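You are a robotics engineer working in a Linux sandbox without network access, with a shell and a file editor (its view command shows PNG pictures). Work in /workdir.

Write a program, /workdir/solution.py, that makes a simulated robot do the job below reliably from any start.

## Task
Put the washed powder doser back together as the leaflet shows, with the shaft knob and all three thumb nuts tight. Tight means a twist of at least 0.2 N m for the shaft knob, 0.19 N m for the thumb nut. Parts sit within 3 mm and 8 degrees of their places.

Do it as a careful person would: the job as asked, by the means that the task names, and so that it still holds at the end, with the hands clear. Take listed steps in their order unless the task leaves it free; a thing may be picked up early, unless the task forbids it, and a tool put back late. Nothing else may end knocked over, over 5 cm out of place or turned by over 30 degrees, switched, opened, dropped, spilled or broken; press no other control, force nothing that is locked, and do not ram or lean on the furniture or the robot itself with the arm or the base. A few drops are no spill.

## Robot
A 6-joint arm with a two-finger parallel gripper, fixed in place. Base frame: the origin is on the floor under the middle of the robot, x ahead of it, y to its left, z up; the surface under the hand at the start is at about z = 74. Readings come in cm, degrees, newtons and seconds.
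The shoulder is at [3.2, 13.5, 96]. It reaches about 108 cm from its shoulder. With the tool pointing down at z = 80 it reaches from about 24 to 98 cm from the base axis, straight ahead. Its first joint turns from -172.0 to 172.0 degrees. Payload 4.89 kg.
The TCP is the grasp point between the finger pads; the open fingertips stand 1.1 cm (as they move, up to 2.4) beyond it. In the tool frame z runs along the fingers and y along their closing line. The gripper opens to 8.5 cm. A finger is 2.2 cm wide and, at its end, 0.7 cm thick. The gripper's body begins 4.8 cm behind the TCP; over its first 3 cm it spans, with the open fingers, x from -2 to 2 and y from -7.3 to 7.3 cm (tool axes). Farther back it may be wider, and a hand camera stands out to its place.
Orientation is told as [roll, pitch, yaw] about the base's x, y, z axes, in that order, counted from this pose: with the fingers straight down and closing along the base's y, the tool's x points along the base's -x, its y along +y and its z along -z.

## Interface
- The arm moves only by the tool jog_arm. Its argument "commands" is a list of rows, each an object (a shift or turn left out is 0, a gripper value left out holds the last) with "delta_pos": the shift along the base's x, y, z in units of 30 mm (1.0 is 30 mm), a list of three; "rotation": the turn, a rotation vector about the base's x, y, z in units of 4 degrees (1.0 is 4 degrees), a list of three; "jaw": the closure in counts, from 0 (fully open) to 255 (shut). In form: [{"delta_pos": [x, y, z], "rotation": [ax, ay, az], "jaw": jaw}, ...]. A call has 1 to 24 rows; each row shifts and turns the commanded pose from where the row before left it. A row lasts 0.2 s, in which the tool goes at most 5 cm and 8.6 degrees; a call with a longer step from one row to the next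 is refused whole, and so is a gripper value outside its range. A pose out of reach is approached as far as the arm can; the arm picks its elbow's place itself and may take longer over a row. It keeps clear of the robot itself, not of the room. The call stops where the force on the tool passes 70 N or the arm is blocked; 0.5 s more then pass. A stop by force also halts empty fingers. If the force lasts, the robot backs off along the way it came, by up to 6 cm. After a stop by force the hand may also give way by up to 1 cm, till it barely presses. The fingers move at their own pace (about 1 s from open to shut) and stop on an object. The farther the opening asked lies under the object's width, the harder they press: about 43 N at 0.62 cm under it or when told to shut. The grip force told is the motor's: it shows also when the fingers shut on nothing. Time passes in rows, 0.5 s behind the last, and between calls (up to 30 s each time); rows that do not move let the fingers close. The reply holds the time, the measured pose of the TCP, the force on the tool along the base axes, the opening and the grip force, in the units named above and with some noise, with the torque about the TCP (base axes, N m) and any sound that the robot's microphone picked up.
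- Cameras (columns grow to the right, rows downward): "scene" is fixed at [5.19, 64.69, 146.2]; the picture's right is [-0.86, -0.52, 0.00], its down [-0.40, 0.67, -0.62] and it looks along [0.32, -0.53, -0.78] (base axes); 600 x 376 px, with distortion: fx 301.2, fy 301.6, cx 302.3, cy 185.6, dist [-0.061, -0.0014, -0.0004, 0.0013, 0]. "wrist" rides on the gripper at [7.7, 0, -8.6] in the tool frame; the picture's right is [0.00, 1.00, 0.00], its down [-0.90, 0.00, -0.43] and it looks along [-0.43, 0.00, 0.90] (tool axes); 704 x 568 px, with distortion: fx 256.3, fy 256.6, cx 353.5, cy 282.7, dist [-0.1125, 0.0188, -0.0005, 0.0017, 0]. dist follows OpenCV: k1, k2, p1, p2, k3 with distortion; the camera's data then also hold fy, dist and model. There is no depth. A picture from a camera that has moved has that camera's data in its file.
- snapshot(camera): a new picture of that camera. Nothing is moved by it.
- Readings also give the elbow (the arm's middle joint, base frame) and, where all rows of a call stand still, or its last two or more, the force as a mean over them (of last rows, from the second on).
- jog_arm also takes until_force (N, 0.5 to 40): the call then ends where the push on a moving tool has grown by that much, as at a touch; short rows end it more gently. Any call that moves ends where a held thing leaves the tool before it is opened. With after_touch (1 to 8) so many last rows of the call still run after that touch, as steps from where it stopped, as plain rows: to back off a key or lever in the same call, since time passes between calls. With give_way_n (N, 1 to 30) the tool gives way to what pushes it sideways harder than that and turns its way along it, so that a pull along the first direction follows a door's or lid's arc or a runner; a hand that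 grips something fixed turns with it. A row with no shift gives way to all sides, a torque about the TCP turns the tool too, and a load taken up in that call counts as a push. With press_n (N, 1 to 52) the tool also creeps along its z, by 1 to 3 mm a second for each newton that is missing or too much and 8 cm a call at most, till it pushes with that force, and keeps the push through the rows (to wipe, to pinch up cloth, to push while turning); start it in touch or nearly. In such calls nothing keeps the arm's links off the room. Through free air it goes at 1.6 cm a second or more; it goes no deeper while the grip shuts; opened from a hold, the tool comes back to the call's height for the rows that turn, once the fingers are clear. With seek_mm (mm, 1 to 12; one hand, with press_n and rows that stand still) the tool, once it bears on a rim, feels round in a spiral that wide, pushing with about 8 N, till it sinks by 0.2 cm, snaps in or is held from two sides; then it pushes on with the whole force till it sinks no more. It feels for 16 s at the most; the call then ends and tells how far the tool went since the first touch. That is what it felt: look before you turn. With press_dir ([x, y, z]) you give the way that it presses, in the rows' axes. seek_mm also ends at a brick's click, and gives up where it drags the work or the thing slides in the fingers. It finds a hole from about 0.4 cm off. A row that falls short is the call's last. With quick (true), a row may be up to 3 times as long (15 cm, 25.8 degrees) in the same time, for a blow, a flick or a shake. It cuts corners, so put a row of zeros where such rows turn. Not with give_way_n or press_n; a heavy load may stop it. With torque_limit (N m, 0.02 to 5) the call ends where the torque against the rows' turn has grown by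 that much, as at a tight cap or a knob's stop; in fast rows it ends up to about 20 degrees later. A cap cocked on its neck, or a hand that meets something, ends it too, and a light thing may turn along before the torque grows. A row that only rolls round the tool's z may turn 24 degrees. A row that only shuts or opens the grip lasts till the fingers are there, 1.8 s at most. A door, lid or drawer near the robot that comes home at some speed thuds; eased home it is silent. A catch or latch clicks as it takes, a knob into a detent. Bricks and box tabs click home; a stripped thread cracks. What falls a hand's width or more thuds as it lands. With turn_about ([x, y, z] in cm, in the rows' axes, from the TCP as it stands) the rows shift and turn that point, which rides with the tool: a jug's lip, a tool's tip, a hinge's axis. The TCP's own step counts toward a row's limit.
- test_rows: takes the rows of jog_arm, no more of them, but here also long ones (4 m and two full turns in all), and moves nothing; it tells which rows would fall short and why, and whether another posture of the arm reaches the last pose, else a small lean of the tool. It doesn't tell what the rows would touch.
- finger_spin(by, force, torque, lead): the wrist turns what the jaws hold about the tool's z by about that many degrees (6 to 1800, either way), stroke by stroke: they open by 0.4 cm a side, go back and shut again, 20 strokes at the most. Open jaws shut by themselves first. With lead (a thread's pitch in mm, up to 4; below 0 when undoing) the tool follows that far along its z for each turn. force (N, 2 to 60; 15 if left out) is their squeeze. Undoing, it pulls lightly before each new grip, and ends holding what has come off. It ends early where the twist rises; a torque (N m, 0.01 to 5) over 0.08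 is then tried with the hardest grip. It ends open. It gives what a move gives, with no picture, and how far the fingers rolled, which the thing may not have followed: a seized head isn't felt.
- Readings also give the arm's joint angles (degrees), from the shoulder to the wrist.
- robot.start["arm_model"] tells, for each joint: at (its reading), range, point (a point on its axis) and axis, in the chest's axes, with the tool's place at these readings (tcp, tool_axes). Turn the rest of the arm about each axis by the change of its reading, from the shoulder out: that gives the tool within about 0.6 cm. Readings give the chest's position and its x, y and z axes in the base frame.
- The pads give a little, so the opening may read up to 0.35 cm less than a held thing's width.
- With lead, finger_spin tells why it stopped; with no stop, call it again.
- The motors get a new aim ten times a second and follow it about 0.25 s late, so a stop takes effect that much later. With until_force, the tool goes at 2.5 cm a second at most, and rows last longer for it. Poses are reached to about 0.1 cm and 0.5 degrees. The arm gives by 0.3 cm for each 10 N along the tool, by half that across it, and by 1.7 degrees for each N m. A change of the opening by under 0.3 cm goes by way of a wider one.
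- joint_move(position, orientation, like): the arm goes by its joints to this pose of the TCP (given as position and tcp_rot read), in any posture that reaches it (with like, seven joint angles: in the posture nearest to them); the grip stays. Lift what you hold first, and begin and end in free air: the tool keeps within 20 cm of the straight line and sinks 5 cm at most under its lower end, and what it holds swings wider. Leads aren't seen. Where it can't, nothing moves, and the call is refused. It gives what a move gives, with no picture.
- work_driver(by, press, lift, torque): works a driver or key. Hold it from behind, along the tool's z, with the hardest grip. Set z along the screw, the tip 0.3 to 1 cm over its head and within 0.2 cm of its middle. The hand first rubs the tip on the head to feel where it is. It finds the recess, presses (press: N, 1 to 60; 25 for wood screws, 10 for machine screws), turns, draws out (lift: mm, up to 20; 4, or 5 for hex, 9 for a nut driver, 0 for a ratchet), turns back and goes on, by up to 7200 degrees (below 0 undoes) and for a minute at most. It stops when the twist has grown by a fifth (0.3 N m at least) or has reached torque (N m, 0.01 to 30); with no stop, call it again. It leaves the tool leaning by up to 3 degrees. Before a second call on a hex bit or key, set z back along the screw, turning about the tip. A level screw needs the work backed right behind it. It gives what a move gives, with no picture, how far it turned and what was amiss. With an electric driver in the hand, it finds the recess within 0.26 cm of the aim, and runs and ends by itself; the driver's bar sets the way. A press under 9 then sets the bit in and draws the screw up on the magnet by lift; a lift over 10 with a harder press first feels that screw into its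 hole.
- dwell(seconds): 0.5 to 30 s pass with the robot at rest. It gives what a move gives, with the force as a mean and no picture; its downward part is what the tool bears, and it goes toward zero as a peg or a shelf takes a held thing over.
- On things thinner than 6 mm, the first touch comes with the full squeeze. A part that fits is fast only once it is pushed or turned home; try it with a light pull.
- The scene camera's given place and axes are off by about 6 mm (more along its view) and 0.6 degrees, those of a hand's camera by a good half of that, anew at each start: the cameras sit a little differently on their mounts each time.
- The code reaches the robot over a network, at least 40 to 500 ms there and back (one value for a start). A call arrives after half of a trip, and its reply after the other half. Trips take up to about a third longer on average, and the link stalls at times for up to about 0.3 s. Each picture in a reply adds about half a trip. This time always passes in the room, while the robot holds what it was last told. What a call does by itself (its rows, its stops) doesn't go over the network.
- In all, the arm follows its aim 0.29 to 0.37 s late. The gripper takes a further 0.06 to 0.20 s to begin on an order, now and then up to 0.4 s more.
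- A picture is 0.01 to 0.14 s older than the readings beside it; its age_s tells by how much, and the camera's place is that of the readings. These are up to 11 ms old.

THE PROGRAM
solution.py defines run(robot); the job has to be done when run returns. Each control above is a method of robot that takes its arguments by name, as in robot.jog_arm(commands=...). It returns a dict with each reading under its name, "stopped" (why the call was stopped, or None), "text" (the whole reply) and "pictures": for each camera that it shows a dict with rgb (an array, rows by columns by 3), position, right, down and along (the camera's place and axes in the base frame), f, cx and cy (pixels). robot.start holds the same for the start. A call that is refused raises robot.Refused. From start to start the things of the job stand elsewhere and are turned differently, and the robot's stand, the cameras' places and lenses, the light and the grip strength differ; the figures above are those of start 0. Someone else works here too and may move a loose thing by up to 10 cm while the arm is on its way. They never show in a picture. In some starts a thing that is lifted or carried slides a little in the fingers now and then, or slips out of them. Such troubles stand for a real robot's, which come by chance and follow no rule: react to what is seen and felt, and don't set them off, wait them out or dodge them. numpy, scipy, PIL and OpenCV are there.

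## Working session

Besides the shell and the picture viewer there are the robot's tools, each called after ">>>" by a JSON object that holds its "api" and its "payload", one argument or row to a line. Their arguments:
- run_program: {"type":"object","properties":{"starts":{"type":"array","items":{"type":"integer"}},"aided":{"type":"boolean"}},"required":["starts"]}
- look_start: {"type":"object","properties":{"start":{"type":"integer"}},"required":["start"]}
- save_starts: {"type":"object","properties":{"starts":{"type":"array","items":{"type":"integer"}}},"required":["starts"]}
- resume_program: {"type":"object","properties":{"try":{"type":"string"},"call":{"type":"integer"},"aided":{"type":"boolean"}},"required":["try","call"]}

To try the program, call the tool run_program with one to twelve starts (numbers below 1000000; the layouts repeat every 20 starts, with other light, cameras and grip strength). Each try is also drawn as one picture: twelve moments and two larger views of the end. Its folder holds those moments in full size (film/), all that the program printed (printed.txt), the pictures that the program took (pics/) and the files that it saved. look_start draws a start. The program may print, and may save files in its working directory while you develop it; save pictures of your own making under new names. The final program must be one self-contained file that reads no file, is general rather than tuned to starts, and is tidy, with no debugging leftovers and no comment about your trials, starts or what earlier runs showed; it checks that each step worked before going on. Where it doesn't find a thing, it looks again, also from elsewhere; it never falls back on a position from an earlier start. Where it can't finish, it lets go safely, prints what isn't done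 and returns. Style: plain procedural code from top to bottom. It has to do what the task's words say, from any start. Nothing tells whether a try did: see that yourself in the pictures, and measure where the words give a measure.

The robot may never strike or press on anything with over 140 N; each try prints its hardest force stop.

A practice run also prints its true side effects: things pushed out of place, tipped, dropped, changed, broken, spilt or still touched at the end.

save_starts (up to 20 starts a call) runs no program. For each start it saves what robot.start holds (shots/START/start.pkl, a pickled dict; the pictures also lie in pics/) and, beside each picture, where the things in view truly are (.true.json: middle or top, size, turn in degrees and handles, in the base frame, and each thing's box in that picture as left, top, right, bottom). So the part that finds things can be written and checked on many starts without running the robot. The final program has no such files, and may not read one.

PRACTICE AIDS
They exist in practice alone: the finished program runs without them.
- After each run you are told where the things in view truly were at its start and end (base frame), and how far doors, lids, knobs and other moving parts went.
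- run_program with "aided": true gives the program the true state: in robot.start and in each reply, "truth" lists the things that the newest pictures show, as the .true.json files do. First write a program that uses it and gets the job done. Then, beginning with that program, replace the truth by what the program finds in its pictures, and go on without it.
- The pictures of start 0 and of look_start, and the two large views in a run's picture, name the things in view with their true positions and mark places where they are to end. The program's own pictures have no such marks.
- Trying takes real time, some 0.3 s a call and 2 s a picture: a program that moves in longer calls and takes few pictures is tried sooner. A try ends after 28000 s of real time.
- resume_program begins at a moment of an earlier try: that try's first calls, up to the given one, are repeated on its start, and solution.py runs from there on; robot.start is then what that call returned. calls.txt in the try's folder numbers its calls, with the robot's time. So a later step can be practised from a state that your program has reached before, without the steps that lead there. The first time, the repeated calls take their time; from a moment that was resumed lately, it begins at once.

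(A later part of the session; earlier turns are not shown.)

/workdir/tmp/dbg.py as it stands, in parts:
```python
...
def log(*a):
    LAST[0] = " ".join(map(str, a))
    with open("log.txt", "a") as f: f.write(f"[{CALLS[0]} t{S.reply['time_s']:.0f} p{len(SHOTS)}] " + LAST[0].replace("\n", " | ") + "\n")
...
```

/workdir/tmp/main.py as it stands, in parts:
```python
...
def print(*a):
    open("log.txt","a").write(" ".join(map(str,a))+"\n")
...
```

```bash
cd /workdir && cat src/g_seat.py src/j_search.py
```

```text
# ---------------------------------------------------------------- where the parts belong

ORDER = (["white disc", "ring"] + ["sleeve"] * 6
         + ["blue disc", "knob", "wiper", "nut", "bridge", "nut", "nut", "hopper", "screen", "lid"])

# How far over its seat a part first meets the doser.
ENTRIES = {"white disc": 7.2, "ring": 4.6, "sleeve": 1.0, "blue disc": 3.4, "knob": 1.2, "wiper": 2.4,
           "nut": 1.2, "bridge": 2.0, "hopper": 2.9, "screen": 4.0, "lid": 0.7}


def fitted(kind):
    return [part for part in S.fitted if part.kind == kind]


def within_reach(seat):
    """The seat of a knob or nut, leaned toward the robot as far as the arm needs to work along its axis."""
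    axis = unit(np.cross(seat[0] - S.pivot, UP))
    for lean in np.arange(0, 12, 0.5):
        pose = seat[0] + 0.8 * (UP - turn(lean * axis) @ UP), turn(lean * axis) @ seat[1]
        if stretch(*above(compose(pose, (3 * UP, FINGERS_DOWN)), 2.3)) < 80.9:
            break
    return pose


def seat_of(kind):
    """The pose in which the next part of this kind belongs."""
    done = len(fitted(kind))
    if kind == "sleeve":
        return compose(fitted("white disc")[0].pose, level_pose(*POCKETS[done], 0))
    if kind == "blue disc":
        return above(fitted("white disc")[0].pose, 3.8)
    if kind in ("screen", "lid"):
        return above(fitted("hopper")[0].pose, 7.3 if kind == "screen" else 10.6)
    if kind == "nut":
        return within_reach(compose(S.base, level_pose(*(WIPER_POST, *BRIDGE_POSTS)[done], 12.2 if done else 11.7)))
    if kind == "knob":
        return within_reach(compose(S.base, level_pose(0, 0, 10.6)))
    return compose(S.base, {
        "white disc": level_pose(0, 0, 4.6), "ring": level_pose(0, 0, 7.2),
        "wiper": level_pose(WIPER_POST[0], WIPER_POST[1] + WIPER_HOLE, 10.5, -90),
        "bridge": level_pose(*HOPPER_SEAT, 11.2, 90), "hopper": level_pose(*HOPPER_SEAT, 9.4)}[kind])


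# ---------------------------------------------------------------- looking for what has moved or fallen

# For each part: a colour that it has however it lies, and the radius of the patch that it makes.
PATCHES = {"white disc": ("plain", 6), "blue disc": ("blue", 6), "ring": ("red", 1), "sleeve": ("plain", 1.6),
           "knob": ("plain", 1.3), "wiper": ("green", 1), "nut": ("yellow", 1), "bridge": ("plain", 2),
           "hopper": ("plain", 4), "screen": ("plain", 3.6), "lid": ("yellow", 4)}


def tour():
    """Pictures of the whole table; every tour takes them from other places."""
    stations = [(-20, -45), (2, -45), (2, -15), (-20, -15), (-20, 15), (-20, 42), (0, 42), (0, 15)]
    if S.tours % 2:
        stations = [(-14, -56), (22, -45), (20, -15), (-10, -28), (-26, 0), (-10, 28), (20, 18), (22, 45), (-14, 54)]
    yaw = heading(S.base[1][:, 0]) + (0, 0, 70, -70)[S.tours % 4]
    S.tours += 1
    return [shoot(place(S.base, (u, v, 32 + 6 * (u > 10))), yaw) for u, v in stations]


def forget_moved(views):
    """Strikes the loose parts off that these views should show and don't."""
    for part in list(S.loose):
        near = [view for view in showing(views, middle_of(part), 4) if apart(view.origin, part.pose[0]) < 32]
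        fits = [fit([view], form_of(part), part.pose, (0.1,) * 3 + (1,) * 3, (2, 1.5))
                for view in showing(unhidden(near, middle_of(part), part), middle_of(part), 3)]
        if fits and max(support for _, _, support, _ in fits) < 0.3:
            log("gone", part.kind, part.pose[0].round(1))  #DBG
            S.loose = without(S.loose, part)


def blinded(views, kind):
    """The views without the known things that have this part's colour, and without the room around the table."""
    colour = PATCHES[kind][0]
    alike = [place(part.pose, BODIES[part.kind]) for part in S.loose + S.fitted if PATCHES[part.kind][0] == colour]
    if colour == "plain":
        alike += [place(S.base, BODIES["doser"]), S.holders]
        views = [restricted(view, TABLE, on_table) for view in views]
    return [masked(view, np.vstack([S.leaflet, *alike]), 0.6) for view in views]


def strange_patches(kind, views, middle, half):
    """Places where something has this part's colour and isn't one of the known things, the likeliest first."""
    (colour, radius), views, grid = PATCHES[kind], blinded(views, kind), plan_grid(middle, half, 0.4)
    far = np.linalg.norm(plan_grid((0, 0), 0.4 * round(radius * 3.5 + 7), 0.4), axis=-1)
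    levels, scores = TABLE + min(radius, HEIGHTS[kind] / 2) + np.array([0, 1.5, 3, 4.5, 6.5]), []
    for z in levels:
        values, seen = fused(views, grid, z, colour)
        inside, share = mean_under(values, seen, far < radius)
        around = spread(values, far > 1.4 * radius + 1) / (far > 1.4 * radius + 1).sum()
        scores.append((inside - around) * ramp(share, 0.2, 0.9) - 0.02 * (z - levels[0]))
    score = np.max(scores, 0) * (on_table(grid) > -1)
    return [np.r_[grid[cell], levels[np.argmax(scores, 0)[cell]]]
            for _, cell in peaks_of(score, grid, 0.3, max(3, 1.5 * radius), 6)]


def guessed_lies(kind, views, point):
    """Middles and turns to try: every lie at this point, and those near it that cover the part's colour best."""
    (colour, radius), body = PATCHES[kind], BODIES[kind][::len(BODIES[kind]) // 70] - MIDDLES[kind]
    maps = [np.where(view.free > 0, colour_map(view, colour), np.uint8(110)) for view in blinded(views, kind)]
    spots, guesses = plan_grid(point, 0.6 * radius + 0.6, 0.1 * radius + 0.1).reshape(-1, 2), []
    for lie in LIES[kind]:
        options = []
        for yaw in range(0, 360, 24) if lie[1] % 180 or kind in ("wiper", "bridge") else (0, 20, 40):
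            R = about_z(yaw) @ turn(lie)
            lowest = place(resting(kind, R, point), MIDDLES[kind])[2]
            middles = np.c_[spots, np.full(len(spots), lowest if point[2] < lowest + 1 else point[2])]
            cover = sum(sample(values, project(view, middles[:, None] + body @ R.T)).mean(1)
                        for view, values in zip(views, maps))
            options.append((cover.max(), (middles[cover.argmax()], R)))
            guesses.append((middles.mean(0), R))
        guesses += [guess for _, guess in sorted(options, key=lambda option: -option[0])[:4]]
    return guesses


def rate_lie(kind, views, known, middle, R):
    """Fits a part that has its middle here and is turned like this: how likely it is there, and its pose.

    A part rests on something, and it isn't inside the table or inside one of the known things.
    """
    pose, _, support, count = fit(views, WHOLES[kind], (middle - R @ MIDDLES[kind], R), (1, 1, 1, 20, 20, 20),
                                  (9, 6, 3.5, 2, 1.5))
    body = place(pose, BODIES[kind])
    gap, beside = body[:, 2].min() - TABLE, known.query(body, distance_upper_bound=2)[0]
    crowded = min(FEET[kind], HEIGHTS[kind] / 2) - known.query(place(pose, MIDDLES[kind]))[0]
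    afloat = 0.3 * np.clip(gap - 0.15, 0, 0.3) + 0.2 * (min(gap, beside.min()) > 1)
    sunk = 0.5 * max(0, -gap - 0.15) + max(0, np.mean(beside < 0.3) - 0.15) + 0.3 * ramp(crowded, 0.4, 0.9)
    return support * min(1, count / 50) - afloat - sunk, pose


def recognise(kind, views, middle, R):
    """How a part lies that is seen about here: the support that the pictures give it, and its pose."""
    guesses, views = [(middle, R)] + guessed_lies(kind, views, middle), unhidden(views, middle)
    known = cKDTree(obstacles())
    options = [rate_lie(kind, views, known, *guess) for guess in guesses]
    rolls = [(0, 0, 0), (180, 0, 0)] + [(0, 0, 20), (0, 0, 40)] * (SIDES.get(kind) == 6)
    rolls += [(90, 0, 0), (-90, 0, 0), (0, 0, 180), (0, 180, 0)] * (kind == "wiper")
    for (_, pose), roll in product(sorted(options, key=lambda option: -option[0])[:3], rolls):
        options.append(rate_lie(kind, views, known, place(pose, MIDDLES[kind]), pose[1] @ turn(roll)))
    support, pose = best_of(options)
    log("recognise", kind, middle.round(1), "->", place(pose, MIDDLES[kind]).round(1), "tilt", round(tilt_of(pose[1])), round(support, 2))  #DBG
    return support, normalised(kind, pose)


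def inspect(kind, pose):
    """Looks closely at what seems to be a part of this kind, and notes it as loose if it is one.

    It takes better signs where a part seemed to be before and couldn't be gripped.
    """
    middle = place(pose, MIDDLES[kind])
    views = views_around(middle, 16 + 2 * PATCHES[kind][1])
    support, pose = recognise(kind, views, middle, pose[1])
    if support < 0.7 and apart(place(pose, MIDDLES[kind]), middle) > 1:
        support, pose = recognise(kind, views, place(pose, MIDDLES[kind]), pose[1])
    part = SimpleNamespace(kind=kind, pose=pose, slack=FREE)
    if tilt_of(pose[1]) < 8 and abs(pose[0][2] - TABLE) < 0.3 and kind != "wiper":
        part.pose, part.slack = level_pose(*pose[0][:2], TABLE, heading(pose[1][:, 0])), table_slack(kind)
    found = support > 0.55 + 0.12 * sum(apart(middle_of(part), point) < 2 for point in S.phantoms)
    if found:
        S.loose.append(part)
    return found


def hunt(kind, views, middle, half):
    """Follows up all that these views show of a part that is missed, the surest signs first."""
    upright = [(place(pose, MIDDLES[kind]), pose[1]) for _, pose in spot(kind, views, middle, half)
               if not any(overlap(kind, pose, part) for part in S.loose + S.fitted)]
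    doubts = []
    for point, R in upright[:4] + [(point, np.eye(3)) for point in strange_patches(kind, views, middle, half)]:
        if missed(kind):
            support, pose = recognise(kind, showing(views, point, 3), point, R)
            if support > 0.7:
                inspect(kind, pose)
            elif support > 0.25:
                doubts.append((support, pose))
    for _, pose in sorted(doubts, key=lambda doubt: -doubt[0])[:3]:
        if missed(kind):
            inspect(kind, pose)


def lies_on_things(kind, middle):
    """Middles and turns with which a part may have come to rest on the known things around this point."""
    def cells(points):
        return tuple(np.clip(np.rint(2 * (points[:, :2] - middle[:2])).astype(int) + 60, 0, 120).T)

    points, levels = obstacles(), np.full((121, 121), TABLE)
    np.maximum.at(levels, cells(points), points[:, 2])
    spots = plan_grid(middle, 13.5, max(1.5, 0.5 * PATCHES[kind][1])).reshape(-1, 2)
    covered = cKDTree(points[points[:, 2] < TABLE + 6, :2]).query(spots)[0] < 0.6
    for lie in LIES[kind] + [(0, 45, 0)] * (kind == "sleeve"):
        for yaw in range(0, 360, 36) if lie[1] % 180 or kind in ("wiper", "bridge") else (0,):
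            R = about_z(yaw) @ turn(lie)
            body = (BODIES[kind] - MIDDLES[kind]) @ R.T
            for spot in spots[covered]:
                yield np.r_[spot, np.percentile(levels[cells(spot + body[:, :2])] - body[:, 2], 90)], R


def comb(kind, middle):
    """Looks for a part by its outline alone, on the things around this point where its colour doesn't stand out."""
    guesses, known = list(lies_on_things(kind, middle)), cKDTree(obstacles())
    views = views_around(middle + 4 * UP, 24) if guesses else []
    rough = [fit(views, WHOLES[kind], (at - R @ MIDDLES[kind], R), (1, 1, 1, 20, 20, 20), (9, 4)) for at, R in guesses]
    options = [rate_lie(kind, views, known, place(pose, MIDDLES[kind]), pose[1])
               for pose, _, _, _ in sorted(rough, key=lambda result: -result[2] * min(result[3], 100))[:300]]
    for _ in range(3):
        support, pose = best_of(options)
        log("comb", kind, round(support, 2), pose and place(pose, MIDDLES[kind]).round(1), pose and round(tilt_of(pose[1])))  #DBG
        if support < 0.4 or inspect(kind, pose):
            break
        options = [option for option in options if apart(*(place(p, MIDDLES[kind]) for p in (option[1], pose))) > 2]


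def look_again(views, middle, half):
    """Brings the list of loose parts up to date by these views."""
    forget_moved(views)
    for kind in COUNTS:
        if missed(kind):
            hunt(kind, views, middle, half)
    if not any(missed(kind) for kind in ("knob", "wiper")):
        map_holders(views)
    log("missed", {kind: missed(kind) for kind in COUNTS if missed(kind)})  #DBG
```

```bash
cd /workdir && cat src/f_plan.py src/g_turn.py
```

```text
# ---------------------------------------------------------------- room for the gripper

def lathe(*profile, at=(0, 0)):
    """Points on the skin of a round body, given as (radius, height) pairs."""
    rings = []
    for a, b in zip(np.array(profile, float), profile[1:]):
        for radius, z in np.linspace(a, b, int(np.linalg.norm(b - a) / 0.45) + 2):
            angles = np.linspace(0, 2 * np.pi, int(radius * 18) + 1, endpoint=False)
            rings.append(np.c_[at[0] + radius * np.cos(angles), at[1] + radius * np.sin(angles), z + 0 * angles])
    return np.vstack(rings)


def block(*spans):
    return box_corners(*[np.linspace(low, high, int((high - low) / 0.5) + 2) for low, high in spans])


BODIES = {
    "white disc": lathe((7.2, 0), (7.2, 1), (1.6, 1), (1.6, 2.6), (0, 2.6)),
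    "blue disc": lathe((7.2, 0), (7.2, 0.8), (1.6, 0.8), (1.6, 2.2), (0, 2.2)),
    "ring": lathe((1.6, 0), (1.6, 1.2), (1, 1.2)),
    "sleeve": lathe((1.6, 0), (1.6, 4.6), (1.3, 4.6)),
    "knob": lathe((1.4, 0), (1.64, 0.9), (1.64, 2.2), (0, 2.2)),
    "nut": lathe((0.87, 0), (1.2, 0.45), (1.2, 1.6), (0, 1.6)),
    "wiper": np.r_[block((-4.35, 4.35), (-1.1, 1.1), (0, 1.2)), block((0.4, 4), (-0.15, 0.15), (-1.2, 0))],
    "bridge": block((-11.6, 11.6), (-2.2, 2.2), (0, 1)),
    "hopper": lathe((1.6, 0), (1.6, 2.8), (2, 2.9), (4.5, 7.1), (4.6, 11.3), (4.3, 11.3)),
    "screen": lathe((4.2, 0), (4.2, 0.5), (0.7, 0.5), (0.7, 3), (0, 3)),
    "lid": lathe((4.7, 0), (4.7, 1), (1.05, 1), (1.05, 3.1), (0, 3.1)),
    "doser": np.vstack([
        block((-8.5, 8.5), (-12.5, 12.5), (3.6, 4)), lathe((7.4, 4.5), (0.9, 4.5), (0.9, 10.4), (0.4, 11.6)),
        lathe((1, 4), (1, 10.3), (0.4, 12.7), at=WIPER_POST),
        *[lathe((0.8, 4), (0.8, 11.2), (0.4, 11.2), (0.4, 13.2), at=at) for at in BRIDGE_POSTS],
        *[lathe((0.9, 0), (0.9, 3.5), at=at) for at in rectangle(7.2, 11.2)]]),
}
HEIGHTS = {kind: body[:, 2].max() for kind, body in BODIES.items()}
EITHER_WAY_UP = ("sleeve", "ring", "bridge")

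# The free room beyond the table's sides, which are told in the doser's frame: a wall stands right behind it.
ROOM_BEYOND_TABLE = (((1, 0, 0), 1), ((0, 1, 0), 15), ((0, -1, 0), 22))

# The ways in which a part can lie on the table, as turns from upright; the first is its usual one.
LIES = {**{kind: [(0, 0, 0), (0, 14, 0)] for kind in BODIES},
        **{kind: [(0, 0, 0), (0, 90, 0)] for kind in ("sleeve", "ring")},
        **{kind: [(0, 0, 0), (0, 14, 0), (0, 165, 0)] for kind in ("white disc", "blue disc")},
        "screen": [(0, 0, 0), (0, 14, 0), (0, 146, 0)],
        "lid": [(0, 0, 0), (0, 14, 0), (0, 152, 0), (0, 180, 0)],
        "nut": [(0, 0, 0), (0, 50, 0), (0, 90, 0), (0, 180, 0)],
        "knob": [(0, 0, 0), (0, 75, 0), (0, 180, 0)],
        "hopper": [(0, 0, 0), (0, 67, 0), (0, 90, 0), (0, 180, 0)],
        "wiper": [(0, -14, 0), (52, 0, 0), (-52, 0, 0), (90, 0, 0), (-90, 0, 0), (180, 0, 0), (0, 90, 0)]}
MIDDLES = {kind: (body.min(0) + body.max(0)) / 2 for kind, body in BODIES.items()}


def resting(kind, R, at, level=TABLE):
    """The pose of a part that is turned like this and rests on the level, its middle over at."""
    body = BODIES[kind] @ R.T
    return np.r_[at[:2] - (body.min(0) + body.max(0))[:2] / 2, level - body[:, 2].min()], R


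def standing(pose):
    return tilt_of(pose[1]) < 30


def normalised(kind, pose):
    """The same pose, told with the right side up where the part has none."""
    if kind in EITHER_WAY_UP and pose[1][2, 2] < -0.1:
        return compose(pose, (HEIGHTS[kind] * UP, turn([180, 0, 0])))
    return pose


def form_of(part):
    return (SHAPES if standing(part.pose) else WHOLES)[part.kind]


def middle_of(part):
    return place(part.pose, MIDDLES[part.kind])


def without(parts, part):
    return [other for other in parts if other is not part]


def solid(mask, size):
    return cv2.morphologyEx(mask.astype(np.uint8), cv2.MORPH_OPEN, np.ones((size, size))) > 0


def table_grid():
    """Cells over all the table: in the doser's frame, and in the robot's."""
    local = plan_grid((0, 0), 68, 0.4)
    return local, S.base[0][:2] + local @ S.base[1][:2, :2].T


def map_table(views):
    """Notes the table's outline, the room around it, and points on the leaflet behind the doser."""
    local, grid = table_grid()
    table, seen = fused([table_view(view) for view in views], grid, TABLE, "table")
    top = grid[solid(table > 0.7, 12)]
    S.outline = ConvexHull(top).equations
    for side, room in ROOM_BEYOND_TABLE:
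        way = S.base[1] @ side
        S.walls.append((way, (top @ way[:2]).max() + room))
    leaflet = solid((cv2.medianBlur(table, 5) < 0.4) & seen & (local[..., 0] > 9), 24)
    for strip, line in zip(leaflet[::3], local[::3]):
        if strip.any() and abs(line[0, 1]) < 62:
            u, v = line[strip.argmax()]
            slope = [(u + 0.45 * z + back, v, z) for z in range(28) for back in range(0, 28 - z, 2)]
            S.leaflet = np.r_[S.leaflet, place(S.base, slope)]


def map_holders(views):
    """Notes points on the black holders, of which only the hopper's is broad and tall; the hopper in it hides it.

    What is known of them gives way where three of these views show the place from near by.
    """
    views, (_, grid), points = [table_view(view) for view in views], table_grid(), []
    vacant, tall = on_table(grid) > 3, solid(fused(views, grid, TABLE + 3.1, "holder")[0] > 0.7, 11)
    for part in S.loose:
        in_holder = part.kind == "hopper" and standing(part.pose) and part.pose[0][2] > TABLE + 0.3
        for core in place(part.pose, CORES[part.kind]) if part.kind != "wiper" else ():
            distance = np.linalg.norm(grid - core[:2], axis=-1)
            vacant, tall = vacant & (distance > FEET[part.kind] + 0.6), tall | in_holder & (distance < 4.6)
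    for height in np.arange(0.6, 3.7, 0.5):
        low = height < 2 and fused(views, grid, TABLE + height, "holder")[0] > 0.8
        black = solid((tall | low) & vacant, 3)
        points.append(np.c_[grid[black], np.full(black.sum(), TABLE + height)])
    old, new = S.holders, np.vstack(points)
    if len(old):
        old, new = old[times_seen(views, old) < 3], new[times_seen(views, new) >= 3]
    S.holders = np.r_[old, new]


def times_seen(views, points):
    return sum(sees(view, project(view, points)) & (np.linalg.norm(points - view.origin, axis=1) < 48)
               for view in views)


def obstacles(but=None):
    things = [place(part.pose, BODIES[part.kind]) for part in S.loose + S.fitted if part is not but]
    return np.vstack([place(S.base, BODIES["doser"]), S.leaflet, S.holders, *things])


def unhidden(views, middle, but=None):
    """The views without the places where a known thing may hide a part that has its middle here."""
    points = surroundings(obstacles(but), middle, middle[2] + 1)[0]
    return [masked(view, points, 0.4) for view in views]


def surroundings(points, middle, lowest=TABLE):
    """The obstacles that the gripper can meet near middle, and a search tree of all that the arm can meet."""
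    near = (np.linalg.norm(points[:, :2] - middle[:2], axis=1) < 26) & (points[:, 2] > lowest)
    return points[near], cKDTree(points[::3], balanced_tree=False)


def gripper_boxes(width, opening):
    """The gripper between two openings, as boxes (low and high corner) on one side of the tool."""
    inner, outer, tip = width / 2, opening / 2, tip_depth(width)
    link = np.linspace(outer + 3.05, max(outer + 3.05, 6.7), 4)
    return np.array([[(-1.1, inner, -30), (1.1, outer + 0.8, tip)],
                     [(-1.35, inner, -30), (1.35, outer + 1.5, tip - 1.5)],
                     [(-1.95, inner, -30), (1.95, link[0], tip - 3.6)],
                     [(-1.6, inner, -30), (1.6, link[1] + 0.1, -3.2)],
                     [(-2, 0, -30), (2, link[2], -4.5)],
                     [(-2, 0, -30), (2, link[3], -5.6)],
                     [(-5.6, 0, -30), (10.2, 1.8, -7.9)],
                     [(-3.9, 0, -30), (3.9, 3.9, -9.9)]])


def box_feet(tool, boxes):
    """The lowest level of each box."""
    up = tool[1][2]
    return tool[0][2] + (boxes[:, :, ::2] * up[::2]).min(1).sum(1) - abs(up[1]) * boxes[:, 1, 1]


def clearance(tool, boxes, scene):
    """The least gap around gripper and arm as they come into this pose, from above or along the fingers."""
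    points, everything = scene
    feet, arm = box_feet(tool, boxes) - TABLE, arm_line(*tool)
    gap = min(feet[1:].min(), np.inf if feet[0] > 0.1 else -2,
              arm[:, 2].min() - TABLE - 7, everything.query(arm, distance_upper_bound=12)[0].min() - 7.5)
    for rise in (0, 1.2, 2.5, 4, 6) if tool[1][2, 2] > -0.995 else (0,):
        local = (points - tool[0] - rise * UP) @ tool[1]
        local[:, 1] = np.abs(local[:, 1])
        local = local[(local[:, 2] < 4.5) & (local[:, 1] < 9.5) & (np.abs(local[:, 0] - 2.3) < 10.2)]
        for low, high in boxes if len(local) else ():
            beyond = np.maximum(low - local, local - high)
            gap = min(gap, (np.linalg.norm(np.maximum(beyond, 0), axis=1) + np.minimum(beyond.max(1), 0)).min())
    return gap


def ease(tool, grip, spare, scene, enough, headroom):
    """How well the gripper fits into this pose, opened by spare: up to enough, and below 0 where it touches."""
    if not (reachable(*tool) and reachable(*above(tool, headroom))):
        return -np.inf
    if wall_push(*tool).any() or wall_push(*backed(tool, 8)).any():
        return -np.inf
    gap = clearance(tool, gripper_boxes(grip.width, grip.width + spare), scene)
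    return min(gap, enough) + 3 * min(gap - 0.1, 0)


def best_of(options):
    """The option whose first item is the greatest."""
    return max(options, key=lambda option: option[0], default=(-np.inf, None))


# ---------------------------------------------------------------- choosing a grip

# For each part: the width that the fingers close on, and the height of their tips over the part's foot.
GRIPS = {"white disc": (3.2, 1.25), "blue disc": (3.2, 1.0), "ring": (3.2, 0.2), "sleeve": (3.2, 3.3),
         "knob": (3.4, 0.9), "nut": (2.4, 0.45), "wiper": (2.2, 0.25), "bridge": (0.96, 0.2),
         "hopper": (0.45, 8.8), "screen": (1.36, 1.3), "lid": (2.1, 1.35)}
SCREWED = ("knob", "nut")
LEANS = (0, -12, 12, -24, 24, -36, 36)


def grip_spots(kind, lean):
    """Where on a part the fingers may close: x, y, the tool's yaw, the width, and what speaks against it."""
    yaws, width = range(0, 360, 60 if kind == "knob" else 15), GRIPS[kind][0]
    if kind == "bridge":
        beside_hole = [(0, y, yaw, width, 0) for y in (-1.72, 1.72) for yaw in (0, 180) if lean == 0]
        return beside_hole + [(x, 0, yaw, 4.4, 0.05 + 0.03 * abs(x))
                              for x in (0, -2.7, 2.7, -5, 5, -7.5, 7.5) for yaw in (0, 180)]
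    if kind == "wiper":
        return [(x, 0, yaw, width, 0.05 * abs(x + 1)) for x in (-2, -1, 0, 1, 2, 3) for yaw in (0, 180)]
    if kind == "hopper":
        return [(*about_z(yaw)[:2, 1] * side, yaw, width, 0) for yaw in yaws for side in (-4.38, 4.38)]
    return [(*about_z(yaw)[:2, 0] * off, yaw, width, 0.3 * abs(off)) for yaw in yaws
            for off in ((0,) if kind in SCREWED else (0, -0.55, 0.55))]


def upright_grips(kind, leans):
    """The grips on a standing part: the tool's pose in its frame, the width, and what speaks against each."""
    for lean in leans:
        edge = 0.7 * np.clip(lean / 25, -1, 1)
        z = GRIPS[kind][1] + (1.1 - abs(edge)) * np.sin(np.radians(abs(lean)))
        for x, y, yaw, width, cost in grip_spots(kind, lean):
            R = tool_axes(yaw, lean)
            yield SimpleNamespace(pose=(np.array([x, y, z]) - R @ (edge, 0, tip_depth(width)), R),
                                  width=width, cost=cost + 0.008 * abs(lean), lie=turn(LIES[kind][0]))


def ranked(part, grips, points):
    """The grips that the part can be taken with where it lies, the best first, each with its rating.

    A grip counts for less each time that one like it was tried in this step of the job.
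    """
    scene, options, best = surroundings(points, part.pose[0], TABLE + 0.1), [], -np.inf
    for grip in grips:
        if 0.75 - grip.cost > best - 0.4:
            tool = compose(part.pose, grip.pose)
            rating = ease(tool, grip, SPARE, scene, 0.75, 4) - grip.cost - 0.0005 * abs(twist(*tool))
            rating -= 0.5 * sum(apart(tool[0], p) < 1.5 and np.trace(tool[1] @ R.T) > 2.6 for p, R in S.tried)
            options, best = options + [(rating, grip)], max(best, rating)
    return sorted([option for option in options if option[0] > -2], key=lambda option: -option[0])


def seat_scene(seat, but=None):
    return surroundings(obstacles(but), seat[0], seat[0][2] - 1.5)


def plan_setting(kind, grip, seat, scene):
    """The best of the ways in which a part that is held in this grip sits alike on its seat: rating and pose."""
    options, count = [], 24 if kind == "knob" else SIDES.get(kind, 24)
    for k in range(count):
        pose = compose(seat, level_pose(0, 0, 0, 360 * k / count))
        tool = compose(pose, grip.pose)
        rating = ease(tool, grip, 0.55, scene, 0.5, ENTRIES[kind] + 1)
        options.append((rating - 0.0005 * abs(twist(*tool) - 160 * (kind in SCREWED)), pose))
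    return best_of(options)


def plan_grip(part, seat):
    """The grip with the most room both where a standing part is and at its seat: its rating and the grip."""
    scene, best = seat_scene(seat, part), (-np.inf, None)
    grips = upright_grips(part.kind, (0,) if part.kind in SCREWED else LEANS)
    for rating, grip in ranked(part, grips, obstacles(part)):
        if rating + 0.4 < best[0]:
            break
        best = best_of([best, (rating + plan_setting(part.kind, grip, seat, scene)[0], grip)])
    return best


def way_out(part):
    """The least level shift that takes a part clear of what hangs over it."""
    body, (points, _) = place(part.pose, BODIES[part.kind]), surroundings(obstacles(part), part.pose[0])
    beside = cKDTree(points)
    overhead = cKDTree(points[points[:, 2] > body[:, 2].max() + 0.3][:, :2].reshape(-1, 2))
    room = min(0.3, beside.query(body)[0].min()) - 0.05
    for length in np.arange(0, 9, 0.75):
        for way in [about_z(angle)[:, 0] for angle in range(0, 360, 20)] if length else [0 * UP]:
            if overhead.query((body + length * way)[:, :2], distance_upper_bound=0.55)[0].min() > 0.55 and all(
                    beside.query(body + t * way, distance_upper_bound=1)[0].min() > room
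                    for t in np.arange(0.4, length + 0.4, 0.4)):
                return length * way
    return 0 * UP


# ---------------------------------------------------------------- righting a part, or bringing it within reach

# The heights on a round part's axis at which it can be gripped when it lies.
WAISTS = {"sleeve": (3.5, 2.3), "ring": (0.6,), "nut": (1.0, 0.75), "knob": (1.5, 1.3)}

# How thick the flat parts are at their edge.
EDGES = {"white disc": 1.0, "blue disc": 0.8, "screen": 0.5, "lid": 1.0}


def laying_pose(pose, grip):
    """The tool's pose for setting a part down in this pose, with the fingertips just off the table."""
    tool = compose(pose, grip.pose)
    return above(tool, max(0, TABLE + 0.2 - box_feet(tool, gripper_boxes(grip.width, grip.width))[0]))


def rising_axes(kind, R):
    """The axes of a lying part of which one should be turned upward next."""
    if kind == "wiper":
        return [R[:, 2] if abs(R[2, 0]) > 0.7 else -R[:, 0]]
    if kind not in (*WAISTS, "hopper"):
        return []
    if R[2, 2] < -0.7:
        return [R @ about_z(yaw)[:, 0] for yaw in range(0, 360, 30)]
    return [R[:, 2], -R[:, 2]] if kind in EITHER_WAY_UP else [R[:, 2]]


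def tipping_holds(kind, R, axis, across):
    """Where a lying part may be held while this axis is turned up: the width and the points."""
    if kind == "wiper":
        spots, raised = ((-1, 1), 0) if abs(R[2, 0]) > 0.7 else ((-2.2,), 0.4)
        return 2.2 * abs(across[1]) + 1.2 * abs(across[2]), [(x, 0, 0.6) + raised * R[2] for x in spots]
    if kind == "hopper" and R[2, 2] < -0.7:
        return 3.2, [1.4 * UP]
    if kind == "hopper":
        return 1.1, [10.6 * UP + side * across for side in (-4.25, 4.25)]
    heights = [HEIGHTS[kind] - z if axis @ R[:, 2] < -0.5 else z for z in WAISTS[kind]]
    return GRIPS[kind][0], [z * UP for z in heights]


def tipping_grips(kind, pose):
    """The grips across a lying part with which it can be set down a quarter turn nearer to standing."""
    for axis in rising_axes(kind, pose[1]):
        closing = unit(np.cross(axis, UP))
        lie = turn(closing * np.degrees(np.arccos(axis[2]))) @ pose[1]
        if kind == "wiper" and lie[2, 2] > 0.9:
            lie = about_z(heading(lie[:, 0])) @ turn(LIES[kind][0])
        width, points = tipping_holds(kind, pose[1], axis, closing @ pose[1])
        leans = (63, 56, 49, 42, 35) if kind == "hopper" else (35, 42, 49, 56)
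        for lean, side, point, edge, depth in product(leans, (1, -1), points, (0, -0.6, 0.6), (1.2, 0.7, 0.35)):
            fingers = turn(-lean * closing) @ np.cross(axis, closing)
            R = np.c_[np.cross(side * closing, fingers), side * closing, fingers]
            tool = place(pose, point) - R @ (edge, 0, tip_depth(width) - depth), R
            grip = SimpleNamespace(pose=compose(invert(pose), tool), width=width, lie=lie)
            laid = resting(kind, lie, (0, 0))
            laying = laying_pose(laid, grip)
            fall = laying[0][2] - compose(laid, grip.pose)[0][2]
            grip.cost = 0.3 * abs(edge) + 0.4 * (1.2 - depth) + fall + 0.01 * (63 - lean) * (kind == "hopper")
            boxes = gripper_boxes(width, width + SPARE)
            if box_feet(laying, boxes)[1:].min() > TABLE + 0.6 and box_feet(tool, boxes).min() > TABLE + 0.1:
                yield grip


def edge_grips(kind, pose):
    """The grips on the edge of a flat part with which it is set down aslant and the right side up.

    Where the part lies too level for the hand, the fingers come wide open and lift its edge as they close.
    """
    body, middle = place(pose, BODIES[kind]), place(pose, MIDDLES[kind])
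    for yaw, side in product(range(0, 360, 15), (1, -1)):
        fingers, width = about_z(yaw)[:, 0], EDGES[kind]
        closed = SimpleNamespace(width=width, lie=turn(29 * np.cross(UP, fingers)), pose=(
            width / 2 * UP - (FEET[kind] - 1.7 + tip_depth(width)) * fingers,
            np.c_[np.cross(side * UP, fingers), side * UP, fingers]))
        way = pose[1] @ fingers
        lift = max(0, 29 + np.degrees(np.arcsin(way[2])))
        lifted = turn(lift * unit(np.cross(UP, way))) @ pose[1]
        tool = compose(resting(kind, lifted, middle + 0.02 * lift * way, body[:, 2].min()), closed.pose)
        local = place(invert(tool), body)
        opening = 2 * np.abs(local[(np.abs(local[:, 0]) < 1.1) & (local[:, 2] < 2.4), 1]).max(initial=0)
        if width / 2 < opening < FULL_OPENING - SPARE:
            yield SimpleNamespace(pose=compose(invert(pose), tool), width=opening, cost=0.01 * lift, closed=closed)


def righting_grips(kind, pose):
    return list((edge_grips if kind in EDGES else tipping_grips)(kind, pose))


def least_cost(grips):
    return min([grip.cost for grip in grips] + [1])


def rough_grips(kind, pose, drawback):
    """Grips across a part (the hopper's spout), good enough to bring it to a place with more room."""
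    body = place(pose, BODIES[kind])
    spots = place(pose, CORES[kind] + (1.3 * UP if kind == "hopper" else BODIES[kind].mean(0)))
    holds = [(0, 0.4), (-0.6, 0.4), (0.6, 0.4)] if len(spots) == 1 else [(0, 0.4), (0, -0.05)]
    for spot, yaw, lean, (edge, depth) in product(spots, range(0, 360, 12), (0, -18, 18, -36, 36, -54, 54), holds):
        R = tool_axes(yaw, lean)
        local = (body - spot) @ R
        across = local[np.abs(local[:, 0] + edge) < 1.1, 1]
        width = np.ptp(across) if len(across) else np.inf
        if width < (7 if len(spots) == 1 else 2 * FEET[kind] + 1.8):
            tool = spot + R @ (-edge, (across.min() + across.max()) / 2, depth - tip_depth(width)), R
            rise = max(0, body[:, 2].min() + 0.25 - box_feet(tool, gripper_boxes(width, width))[0])
            cost = 0.004 * abs(lean) + 0.3 * abs(edge) - 0.5 * depth + rise + 0.1 * (width - 2 * FEET[kind])
            if rise < 0.7:
                yield SimpleNamespace(pose=compose(invert(pose), above(tool, rise)),
                                      width=width, lie=pose[1], cost=drawback + cost)


def free_spots(points, near):
    """Places on the table with room around them, well within reach."""
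    grid = plan_grid(S.pivot, 78, 3)
    reach = np.linalg.norm(grid - S.pivot[:2], axis=-1)
    usable = (on_table(grid) > 12) & (reach > 40) & (reach < 76)
    room = cKDTree(points[:, :2]).query(grid)[0]
    score = usable * (10 + np.minimum(room, 14) - 0.05 * np.linalg.norm(grid - near[:2], axis=-1))
    return [np.r_[grid[cell], TABLE] for _, cell in peaks_of(score, grid, 0, 10, 4)]


def plan_laying(part, grip):
    """Where to set a part down from this grip so that it is easy to take again: the rating and its pose."""
    points, options, best = obstacles(part), [], (-np.inf, None)
    beside = cKDTree(points[:, :2])
    for rank, spot in enumerate(free_spots(points, part.pose[0])):
        scene = surroundings(points, spot)
        for yaw in range(0, 360, 30):
            pose = resting(part.kind, about_z(yaw) @ grip.lie, spot)
            tool, room = laying_pose(pose, grip), beside.query(place(pose, BODIES[part.kind])[:, :2])[0].min()
            options.append((ease(tool, grip, SPARE, scene, 0.5, 4) + min(room - 2, 0)
                            - 0.02 * rank - 0.0005 * abs(twist(*tool)), pose))
    for rating, pose in sorted(options, key=lambda option: -option[0]):
        if rating < best[0] + 0.25:
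            break
        if not standing(normalised(part.kind, pose)):
            laid = SimpleNamespace(kind=part.kind, pose=pose)
            grips = sorted(righting_grips(part.kind, pose), key=lambda grip: grip.cost)
            rating += best_of(ranked(laid, grips, points))[0] - 0.75 + least_cost(grips)
        best = best_of([best, (rating, pose)])
    return best


def plan_detour(part, seat):
    """How to set a part down elsewhere, nearer to standing if it lies: the rating, the grip and the new pose."""
    kind, best = part.kind, (-np.inf, None, None)
    fine = list(upright_grips(kind, range(-48, 49, 8))) if standing(part.pose) else righting_grips(kind, part.pose)
    grips = sorted([*fine, *rough_grips(kind, part.pose, least_cost(fine) + 1)], key=lambda grip: grip.cost)
    for rating, grip in ranked(part, grips, obstacles(part))[:8]:
        if rating + 0.2 < best[0]:
            break
        laying, pose = plan_laying(part, getattr(grip, "closed", grip))
        best = best_of([best, (rating + laying, grip, pose)])
    rating, grip, pose = best
    if grip and standing(part.pose):
        rating = min(rating, plan_grip(SimpleNamespace(kind=kind, pose=pose), seat)[0])
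    return rating, grip, pose
```

```bash
cd /workdir && cat src/h_hand.py; sed -n 1,56p src/e_move.py; sed -n 126,220p src/e_move.py
```

```text
# ---------------------------------------------------------------- getting about

def hang(R):
    """How far the gripper or what it holds reaches under the TCP."""
    return -min(box_feet((0 * UP, R), gripper_boxes(0, S.width)).min(), (load() @ R[2]).min())


def go(*poses, step=4.0):
    """Goes through the poses and comes to rest in free air."""
    move(*poses, step=min(step, 2.5) if S.held else step, rest=2)
    steady()


def is_clear(way, points):
    """Whether the gripper and what it holds keep their distance from these points in all poses of the way."""
    boxes, beside, carried = gripper_boxes(0, S.width), cKDTree(points), load()[::3]
    return all(beside.query(place(pose, carried), distance_upper_bound=2)[0].min() > 1.7
               and clearance(pose, boxes, surroundings(points, pose[0])) > 1.2 for pose in way)


def travel(goal):
    """Goes to the goal: with empty hand over the top of everything, with a part no higher than need be."""
    start, corners = S.aim, []
    if apart(S.p, goal[0]) > 1.5 or np.linalg.norm(turn_vector(goal[1] @ S.R.T)) > 8:
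        points, depth = obstacles(), max(hang(R) for _, R in poses_between(start, goal, 50))
        top = max([TABLE + 13.2] + [place(part.pose, BODIES[part.kind])[:, 2].max() for part in S.fitted + S.loose])
        least = (TABLE + 5 if S.held else top + 1.5) + depth
        for height in np.arange(least, max(top + 1.5 + depth, TABLE + 32) + 2.5, 2.5):
            ends = [pulled_in(above(pose, max(0, height - pose[0][2]))) for pose in (start, goal)]
            if is_clear(poses_between(*ends, 2)[-2:0:-1], points[points[:, 2] > TABLE + 2]):
                break
        corners = [pose for pose, end in zip(ends, (start, goal)) if pose[0][2] > end[0][2] + 0.3]
    go(*corners, goal)


def shoot(point, yaw, lean=0.0):
    """A picture with the camera at this point, or as near to it as reach and room allow."""
    p, R = camera_at(point, yaw, lean)
    outward = unit((p - S.pivot) * [1, 1, 0])
    p = p + outward * max(0, 32 - apart(p - 24.2 * R[:, 2], S.pivot))
    pose, points = pulled_in((p, R)), obstacles()
    excess = twist(*pose) - np.clip(twist(*pose), -160, 160)
    pose = pose[0], pose[1] @ about_z(excess)
    while clearance(pose, gripper_boxes(0, S.width), surroundings(points, pose[0])) < 1.5:
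        pose = pulled_in(above(pose, 2))
    try:
        travel(pose)
    except Hitch as hitch:
        if "out of reach" not in str(hitch):
            raise
        jog([row()] * 3)
    return look()


def views_around(point, height, sides=(-110, 0, 110)):
    """Pictures of this point from several sides, counted from the robot's."""
    yaws = [heading(point - S.pivot) + side for side in sides]
    return [shoot(point + about_z(yaw) @ (-0.45 * height, 0, height), yaw) for yaw in yaws]


# ---------------------------------------------------------------- taking and leaving a part

def remeasure(part, views):
    """Measures a loose part anew; False if the last view doesn't show it where it was."""
    views = unhidden(views, place(part.pose, MIDDLES[part.kind] + HEIGHTS[part.kind] / 3 * UP), part)
    form, least = form_of(part), 0.2 if part.kind in EDGES and not standing(part.pose) else 0.35
    pose = fit(views, form, part.pose, part.slack, (7, 4, 2.5, 1.5))[0]
    support = fit(views[-1:], form, pose, np.divide(part.slack, 20), (1.5,))[2]
    log("remeasure", part.kind, (pose[0] - part.pose[0]).round(2), turn_vector(pose[1] @ part.pose[1].T).round(1), round(support, 2))  #DBG
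    if support > least:
        part.pose = pose
    return support > least


def depth_in(kind, grip):
    """How far the gripper has to draw back from this grip till the fingers are clear of the part."""
    local = place(invert(grip.pose), BODIES[kind])
    return tip_depth(grip.width) - local[np.abs(local[:, 0]) < 1.5, 2].min()


def holding():
    return S.held is not None and 0.45 * min(S.grip.width, GRIPS[S.held.kind][0]) < S.width < S.grip.width + 0.6


def check_hold():
    if not holding():
        raise Hitch("it slipped out of the fingers")


def let_go(spare):
    """Opens a little and draws the fingers back from the held part."""
    open_to(max(S.width, S.grip.width) + spare)
    distance = depth_in(S.held.kind, S.grip) + 1
    S.held = None
    clear = pulled_in(backed(S.aim, distance))
    go(clear, pulled_in(above(clear, max(1, 7 - distance))), step=1.5)


def take(part, grip):
    """Grips a loose part and lifts it clear."""
    kind, views, clear = part.kind, [], depth_in(part.kind, grip)
    log("take", kind, part.pose[0].round(1), "tilt", round(tilt_of(part.pose[1])), "grip", grip.pose[0].round(2), round(grip.width, 2), "lean", round(tilt_of(compose(part.pose, grip.pose)[1] @ FINGERS_DOWN)))  #DBG
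    S.focus = part.pose[0]
    S.tried.append(compose(part.pose, grip.pose))
    if part.slack == FREE:
        views = views_around(middle_of(part), 16 + 0.7 * HEIGHTS[kind], (-70, 70))
    for way_there, distance in ((travel, clear + 10), (go, clear + 2.5)):
        way_there(pulled_in(backed(compose(part.pose, grip.pose), distance)))
        open_to(grip.width + SPARE)
        views.append(look())
        if not remeasure(part, views):
            S.loose = without(S.loose, part)
            raise Hitch("it isn't where it was")
    tool = compose(part.pose, grip.pose)
    go(backed(tool, clear + 0.6))
    way = tool[1][:, 2]
    advance(way, (tool[0] - S.aim[0]) @ way, 6)
    log("down", (S.p - tool[0]).round(2), S.force)  #DBG
    S.held, S.grip, S.loose = part, SimpleNamespace(**vars(grip)), without(S.loose, part)
    if (tool[0] - S.p) @ way > 0.4:
        let_go(SPARE)
        raise Hitch("the fingers met something on their way down")
    jog([jaw_row(0)])
    jog([row()] * 2)
    S.grip = getattr(grip, "closed", S.grip)
    log("shut", S.width, S.reply["finger_force"], (S.p - tool[0]).round(2), S.force)  #DBG
    if not holding():
        S.phantoms.append(middle_of(part))
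        let_go(SPARE)
        raise Hitch("the fingers didn't close on it")
    view = look()
    if part.slack != FREE and standing(part.pose):
        remeasure(part, [view])
    if not hasattr(grip, "closed"):
        S.grip.pose = compose(invert(part.pose), view.tool)
    log("grip", (S.grip.pose[0] - grip.pose[0]).round(2), turn_vector(S.grip.pose[1] @ grip.pose[1].T).round(1))  #DBG
    shift = way_out(part)
    if shift.any():
        log("way out", shift.round(1))  #DBG
        advance(UP, 0.3, 15)
        advance(unit(shift), np.linalg.norm(shift), 12)
    if advance(UP, 3.5, 15) and holding():
        let_go(SPARE)
        raise Hitch("it is caught under something")
    check_hold()


def lay_down(pose):
    """Sets the held part down on the table in this pose."""
    part, tool = S.held, laying_pose(pose, S.grip)
    S.focus = None
    travel(above(tool, 3))
    check_hold()
    advance(-UP, 3.1, 4, 0.3)
    log("laid", part.kind, pose[0].round(1), "tilt", round(tilt_of(pose[1])), (S.p - tool[0]).round(2), S.width)  #DBG
    S.focus = pose[0]
    let_go(SPARE)
    if not inspect(part.kind, pose):
        raise Hitch("it didn't stay where it was set down")


# ---------------------------------------------------------------- the arm

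def note(reply):
    S.p = np.array(reply["position"], float)
    S.R = Rotation.from_euler("xyz", reply["tcp_rot"], degrees=True).as_matrix() @ FINGERS_DOWN
    S.reply, S.width, S.force = reply, reply["width"], np.array(reply["ft_force"], float)
    return reply["stopped"] or ("out of reach" if "out of reach" in reply.get("text", "") else None)


def aim_anew():
    S.aim, S.checks = (S.p, S.R), np.ones(5)


def jog(rows, **options):
    """Runs the rows and keeps count of the commanded pose; returns why they were stopped, or None."""
    for first in range(0, len(rows), 24):
        stopped = note(S.robot.jog_arm(commands=rows[first:first + 24], **options))
        for step in rows[first:first + 24]:
            S.aim = nudged(S.aim, np.r_[step["delta_pos"], step["rotation"]] * (3, 3, 3, 4, 4, 4))
        if stopped or "press_n" in options or "give_way_n" in options:
            aim_anew()
        if stopped:
            return stopped
    return None


def steady():
    """Sets the count of the commanded pose right by a reading in free air; all but its yaw scatters around it."""
    error = np.r_[S.p - S.aim[0], turn_vector(S.R @ S.aim[1].T)]
    log("steady", error.round(2), S.checks[:3])  #DBG
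    if np.abs(error[:3]).max() > 1 or np.abs(error[3:]).max() > 3:
        aim_anew()
    else:
        S.checks = np.minimum(S.checks + 1, 8)
        S.aim = nudged(S.aim, np.r_[np.clip(error[:5], -0.25, 0.25) / S.checks, error[5]])


def row(shift=(0, 0, 0), rotation=(0, 0, 0)):
    return {"delta_pos": [float(a) / 3 for a in shift], "rotation": [float(a) / 4 for a in rotation]}


def jaw_row(width):
    return {**row(), "jaw": int(np.clip(round((FULL_OPENING - width) * 30), 0, 255))}


def open_to(width):
    if abs(S.width - width) > 0.1:
        jog([jaw_row(width)])


def wrist_joints(p, R):
    """Where the three joints of the wrist are in this pose, from the hand to the forearm."""
    wrist = p - 24.2 * R[:, 2]
    offset = wrist - S.pivot
    across = about_z(heading(offset) - np.degrees(np.arcsin(13.3 / max(np.hypot(*offset[:2]), 14))))[:, 1]
    middle = wrist - 10 * unit(np.cross(R[:, 2], across))


def above(pose, height):
    return pose[0] + height * UP, pose[1]


def backed(tool, distance):
    return tool[0] - distance * tool[1][:, 2], tool[1]


def poses_between(start, end, step):
    """The way from pose to pose: round the robot's column, and with the last joint inside its range."""
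    (p0, R0), (p1, R1) = start, end
    a0, a1 = p0 - S.pivot, p1 - S.pivot
    arc = wrap(heading(a1) - heading(a0))
    yaw0, yaw1 = yaw_of(R0), yaw_of(R1)
    spin = wrap(yaw1 - yaw0)
    spin += 360 * round((twist(p1, R1) - twist(p0, R0) + arc - spin) / 360)
    lean0, lean1 = turn_vector(R0 @ tool_axes(yaw0).T), turn_vector(R1 @ tool_axes(yaw1).T)

    def blend(first, last, t):
        bend = arc if abs(arc) > 40 else 0
        return about_z(bend * t) @ (first + t * (about_z(-bend) @ last - first))

    def pose_at(t):
        return S.pivot + blend(a0, a1, t), turn(blend(lean0, lean1, t)) @ tool_axes(yaw0 + spin * t)

    fine = [pose_at(t) for t in np.linspace(0, 1, 21)]
    count = max(20 * max(np.linalg.norm(b[0] - a[0]) / step, np.linalg.norm(turn_vector(b[1] @ a[1].T)) / 8)
                for a, b in zip(fine, fine[1:]))
    return [start, *[pulled_in(pose_at(t)) for t in np.linspace(0, 1, int(np.ceil(count)) + 1)[1:-1]], end]


def rows_between(start, end, step):
    poses = poses_between(start, end, step)
    return [row(b[0] - a[0], turn_vector(b[1] @ a[1].T)) for a, b in zip(poses, poses[1:])]


def move(*poses, step=4.0, rest=0):
    """Goes through the poses, pausing at each corner."""
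    rows, last = [], S.aim
    for pose in poses:
        rows += ([row()] if rows else []) + rows_between(last, pose, step)
        last = pose
    stopped = jog(rows + [row()] * rest)
    if stopped:
        raise Hitch(f"the move ended early ({stopped})")


def advance(way, length, force, pace=0.5):
    """Goes this way by length, or till it meets this force; tells whether it did."""
    count, (p, R), checks = max(1, int(np.ceil(length / pace))), S.aim, S.checks
    stopped = jog([row(way * length / count)] * count, until_force=force)
    if stopped:
        S.aim, S.checks = (p + way * ((S.p - p) @ way), R), np.where(np.abs(np.r_[way, 0, 0]) > 0.3, 1, checks)
    return bool(stopped)


def look():
    return make_view(S.robot.snapshot(camera="wrist")["pictures"]["wrist"], S.width)


def camera_at(point, yaw, lean=0.0):
    """The tool pose that puts the camera at this point."""
    R = tool_axes(yaw, lean)
    return np.array(point, float) - R @ CAMERA_IN_TOOL, R
```

```bash
cd /workdir && cat tmp/dbg.py; ls tmp/x_*.py; cat tmp/x_low.py; cat > tmp/homes.py <<'E'
import glob,re
for f in sorted(glob.glob('/workdir/runs/0[23]*/log.txt')):
    if int(f.split('/')[-2][:3])<24: continue
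    L=[l.rstrip() for l in open(f) if 'steady' not in l]
    for i,l in enumerate(L):
        if '] home ' in l:
            kind=[x for x in L[:i] if '] put ' in x][-1].split('] put ')[1].split(' [')[0]
            nxt=[x for x in L[i+1:i+4] if 'seated' in x or 'put' in x or 'HITCH' in x]
            print(f.split('/')[-2],kind,'|',L[i-2].split('] ',1)[1][:32],'|',L[i-1][:75],'|',l.split('home')[1],'|',nxt[0].split('] ',1)[1][:6] if nxt else '')
E
python3 tmp/homes.py | sed 's/  */ /g' | awk '{print}' > tmp/homes.txt; wc -l tmp/homes.txt; awk '{print $2}' tmp/homes.txt | sort | uniq -c; grep -c "put sleeve" runs/02[789]*/log.txt runs/033*/log.txt | awk -F: '{s+=$2} END{print s}'
```

```text
# ---- development hooks
import pickle, base64, traceback, os
np.set_printoptions(suppress=True, linewidth=200)
CALLS = [0]; SHOTS = []; LAST = [""]; TRUTH = []
def log(*a):
    LAST[0] = " ".join(map(str, a))
    with open("log.txt", "a") as f: f.write(f"[{CALLS[0]} t{S.reply['time_s']:.0f} p{len(SHOTS)}] " + LAST[0].replace("\n", " | ") + "\n")
def state():
    return {k: v for k, v in vars(S).items() if k not in ("robot", "reply", "p", "R", "width", "force", "joints")}
def checkpoint():
    pickle.dump(state(), open(f"state_{CALLS[0]}.pkl", "wb")); log("CHECKPOINT", len(S.fitted))
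class Spy:
    def __init__(self, robot): self.r = robot; self.start = robot.start; self.Refused = robot.Refused
    def __getattr__(self, name):
        def call(**kw):
            reply = getattr(self.r, name)(**kw); CALLS[0] += 1
            if reply.get('truth'): TRUTH[:] = reply['truth']
            if name == "snapshot":
                for cam, pic in reply["pictures"].items():
                    SHOTS.append(dict(cam=cam, pic={**pic, "rgb": cv2.imencode(".png", pic["rgb"])[1]}, width=S.width, call=CALLS[0], truth=reply.get("truth"),
                        held=getattr(S.held, "kind", None), grip=getattr(getattr(S, "grip", None), "pose", None), loose=[(q.kind, q.pose) for q in S.loose], fitted=[(q.kind, q.pose) for q in S.fitted], mount=S.mount, p=S.p, R=S.R))
                    pickle.dump(SHOTS[-1], open(f"shot_{len(SHOTS):03d}.pkl", "wb")); SHOTS[-1] = None
            with open("trace.txt", "a") as f:
                f.write(f"{CALLS[0]} {name} {len(kw.get('commands', []))} { {k: v for k, v in kw.items() if k != 'commands'} } " + reply["text"].replace("\n", " | ") + "\n")
            return reply
        return call
MAIN = [run]
def run(robot):
    try: MAIN[0](Spy(robot))
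    except Exception:
        log("EXC", traceback.format_exc()); print(traceback.format_exc()[-400:])
tmp/x_body.py
tmp/x_drop.py
tmp/x_fault.py
tmp/x_flip.py
tmp/x_low.py
tmp/x_wall.py
# harness: each part is let fall once while it is lowered onto its seat, and the fingers shut again
_put, _advance = put, advance
ARMED=[None]; DONE=set(); RNG=[None]
def put(seat):
    if RNG[0] is None: RNG[0]=np.random.default_rng(int(abs(S.base[0][0]*10000)))
    n=len(S.fitted)
    ARMED[0]=S.held.kind if n not in DONE and n not in (3,4,5,6) else None
    DONE.add(n)
    _put(seat)
def advance(way, length, force, pace=0.5):
    if ARMED[0] and way[2] < -0.99 and S.held:
        kind, ARMED[0] = ARMED[0], None
        first = 0.7 + RNG[0].uniform(0.25, 0.85) * (0.5 if kind in SCREWED else ENTRIES[kind])
        if _advance(way, first, force, pace): return True
        jog([jaw_row(S.width + 0.5), row(), row()]); jog([jaw_row(0)])
        log("TOSSED", kind, round(first, 1), S.width)
        return True if S.width < 0.1 else _advance(way, length - first, force, pace)
    return _advance(way, length, force, pace)
74 tmp/homes.txt
      2 blue
     13 bridge
      4 hopper
      1 lid
      2 ring
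      1 screen
     30 sleeve
      6 white
     15 wiper
258
```

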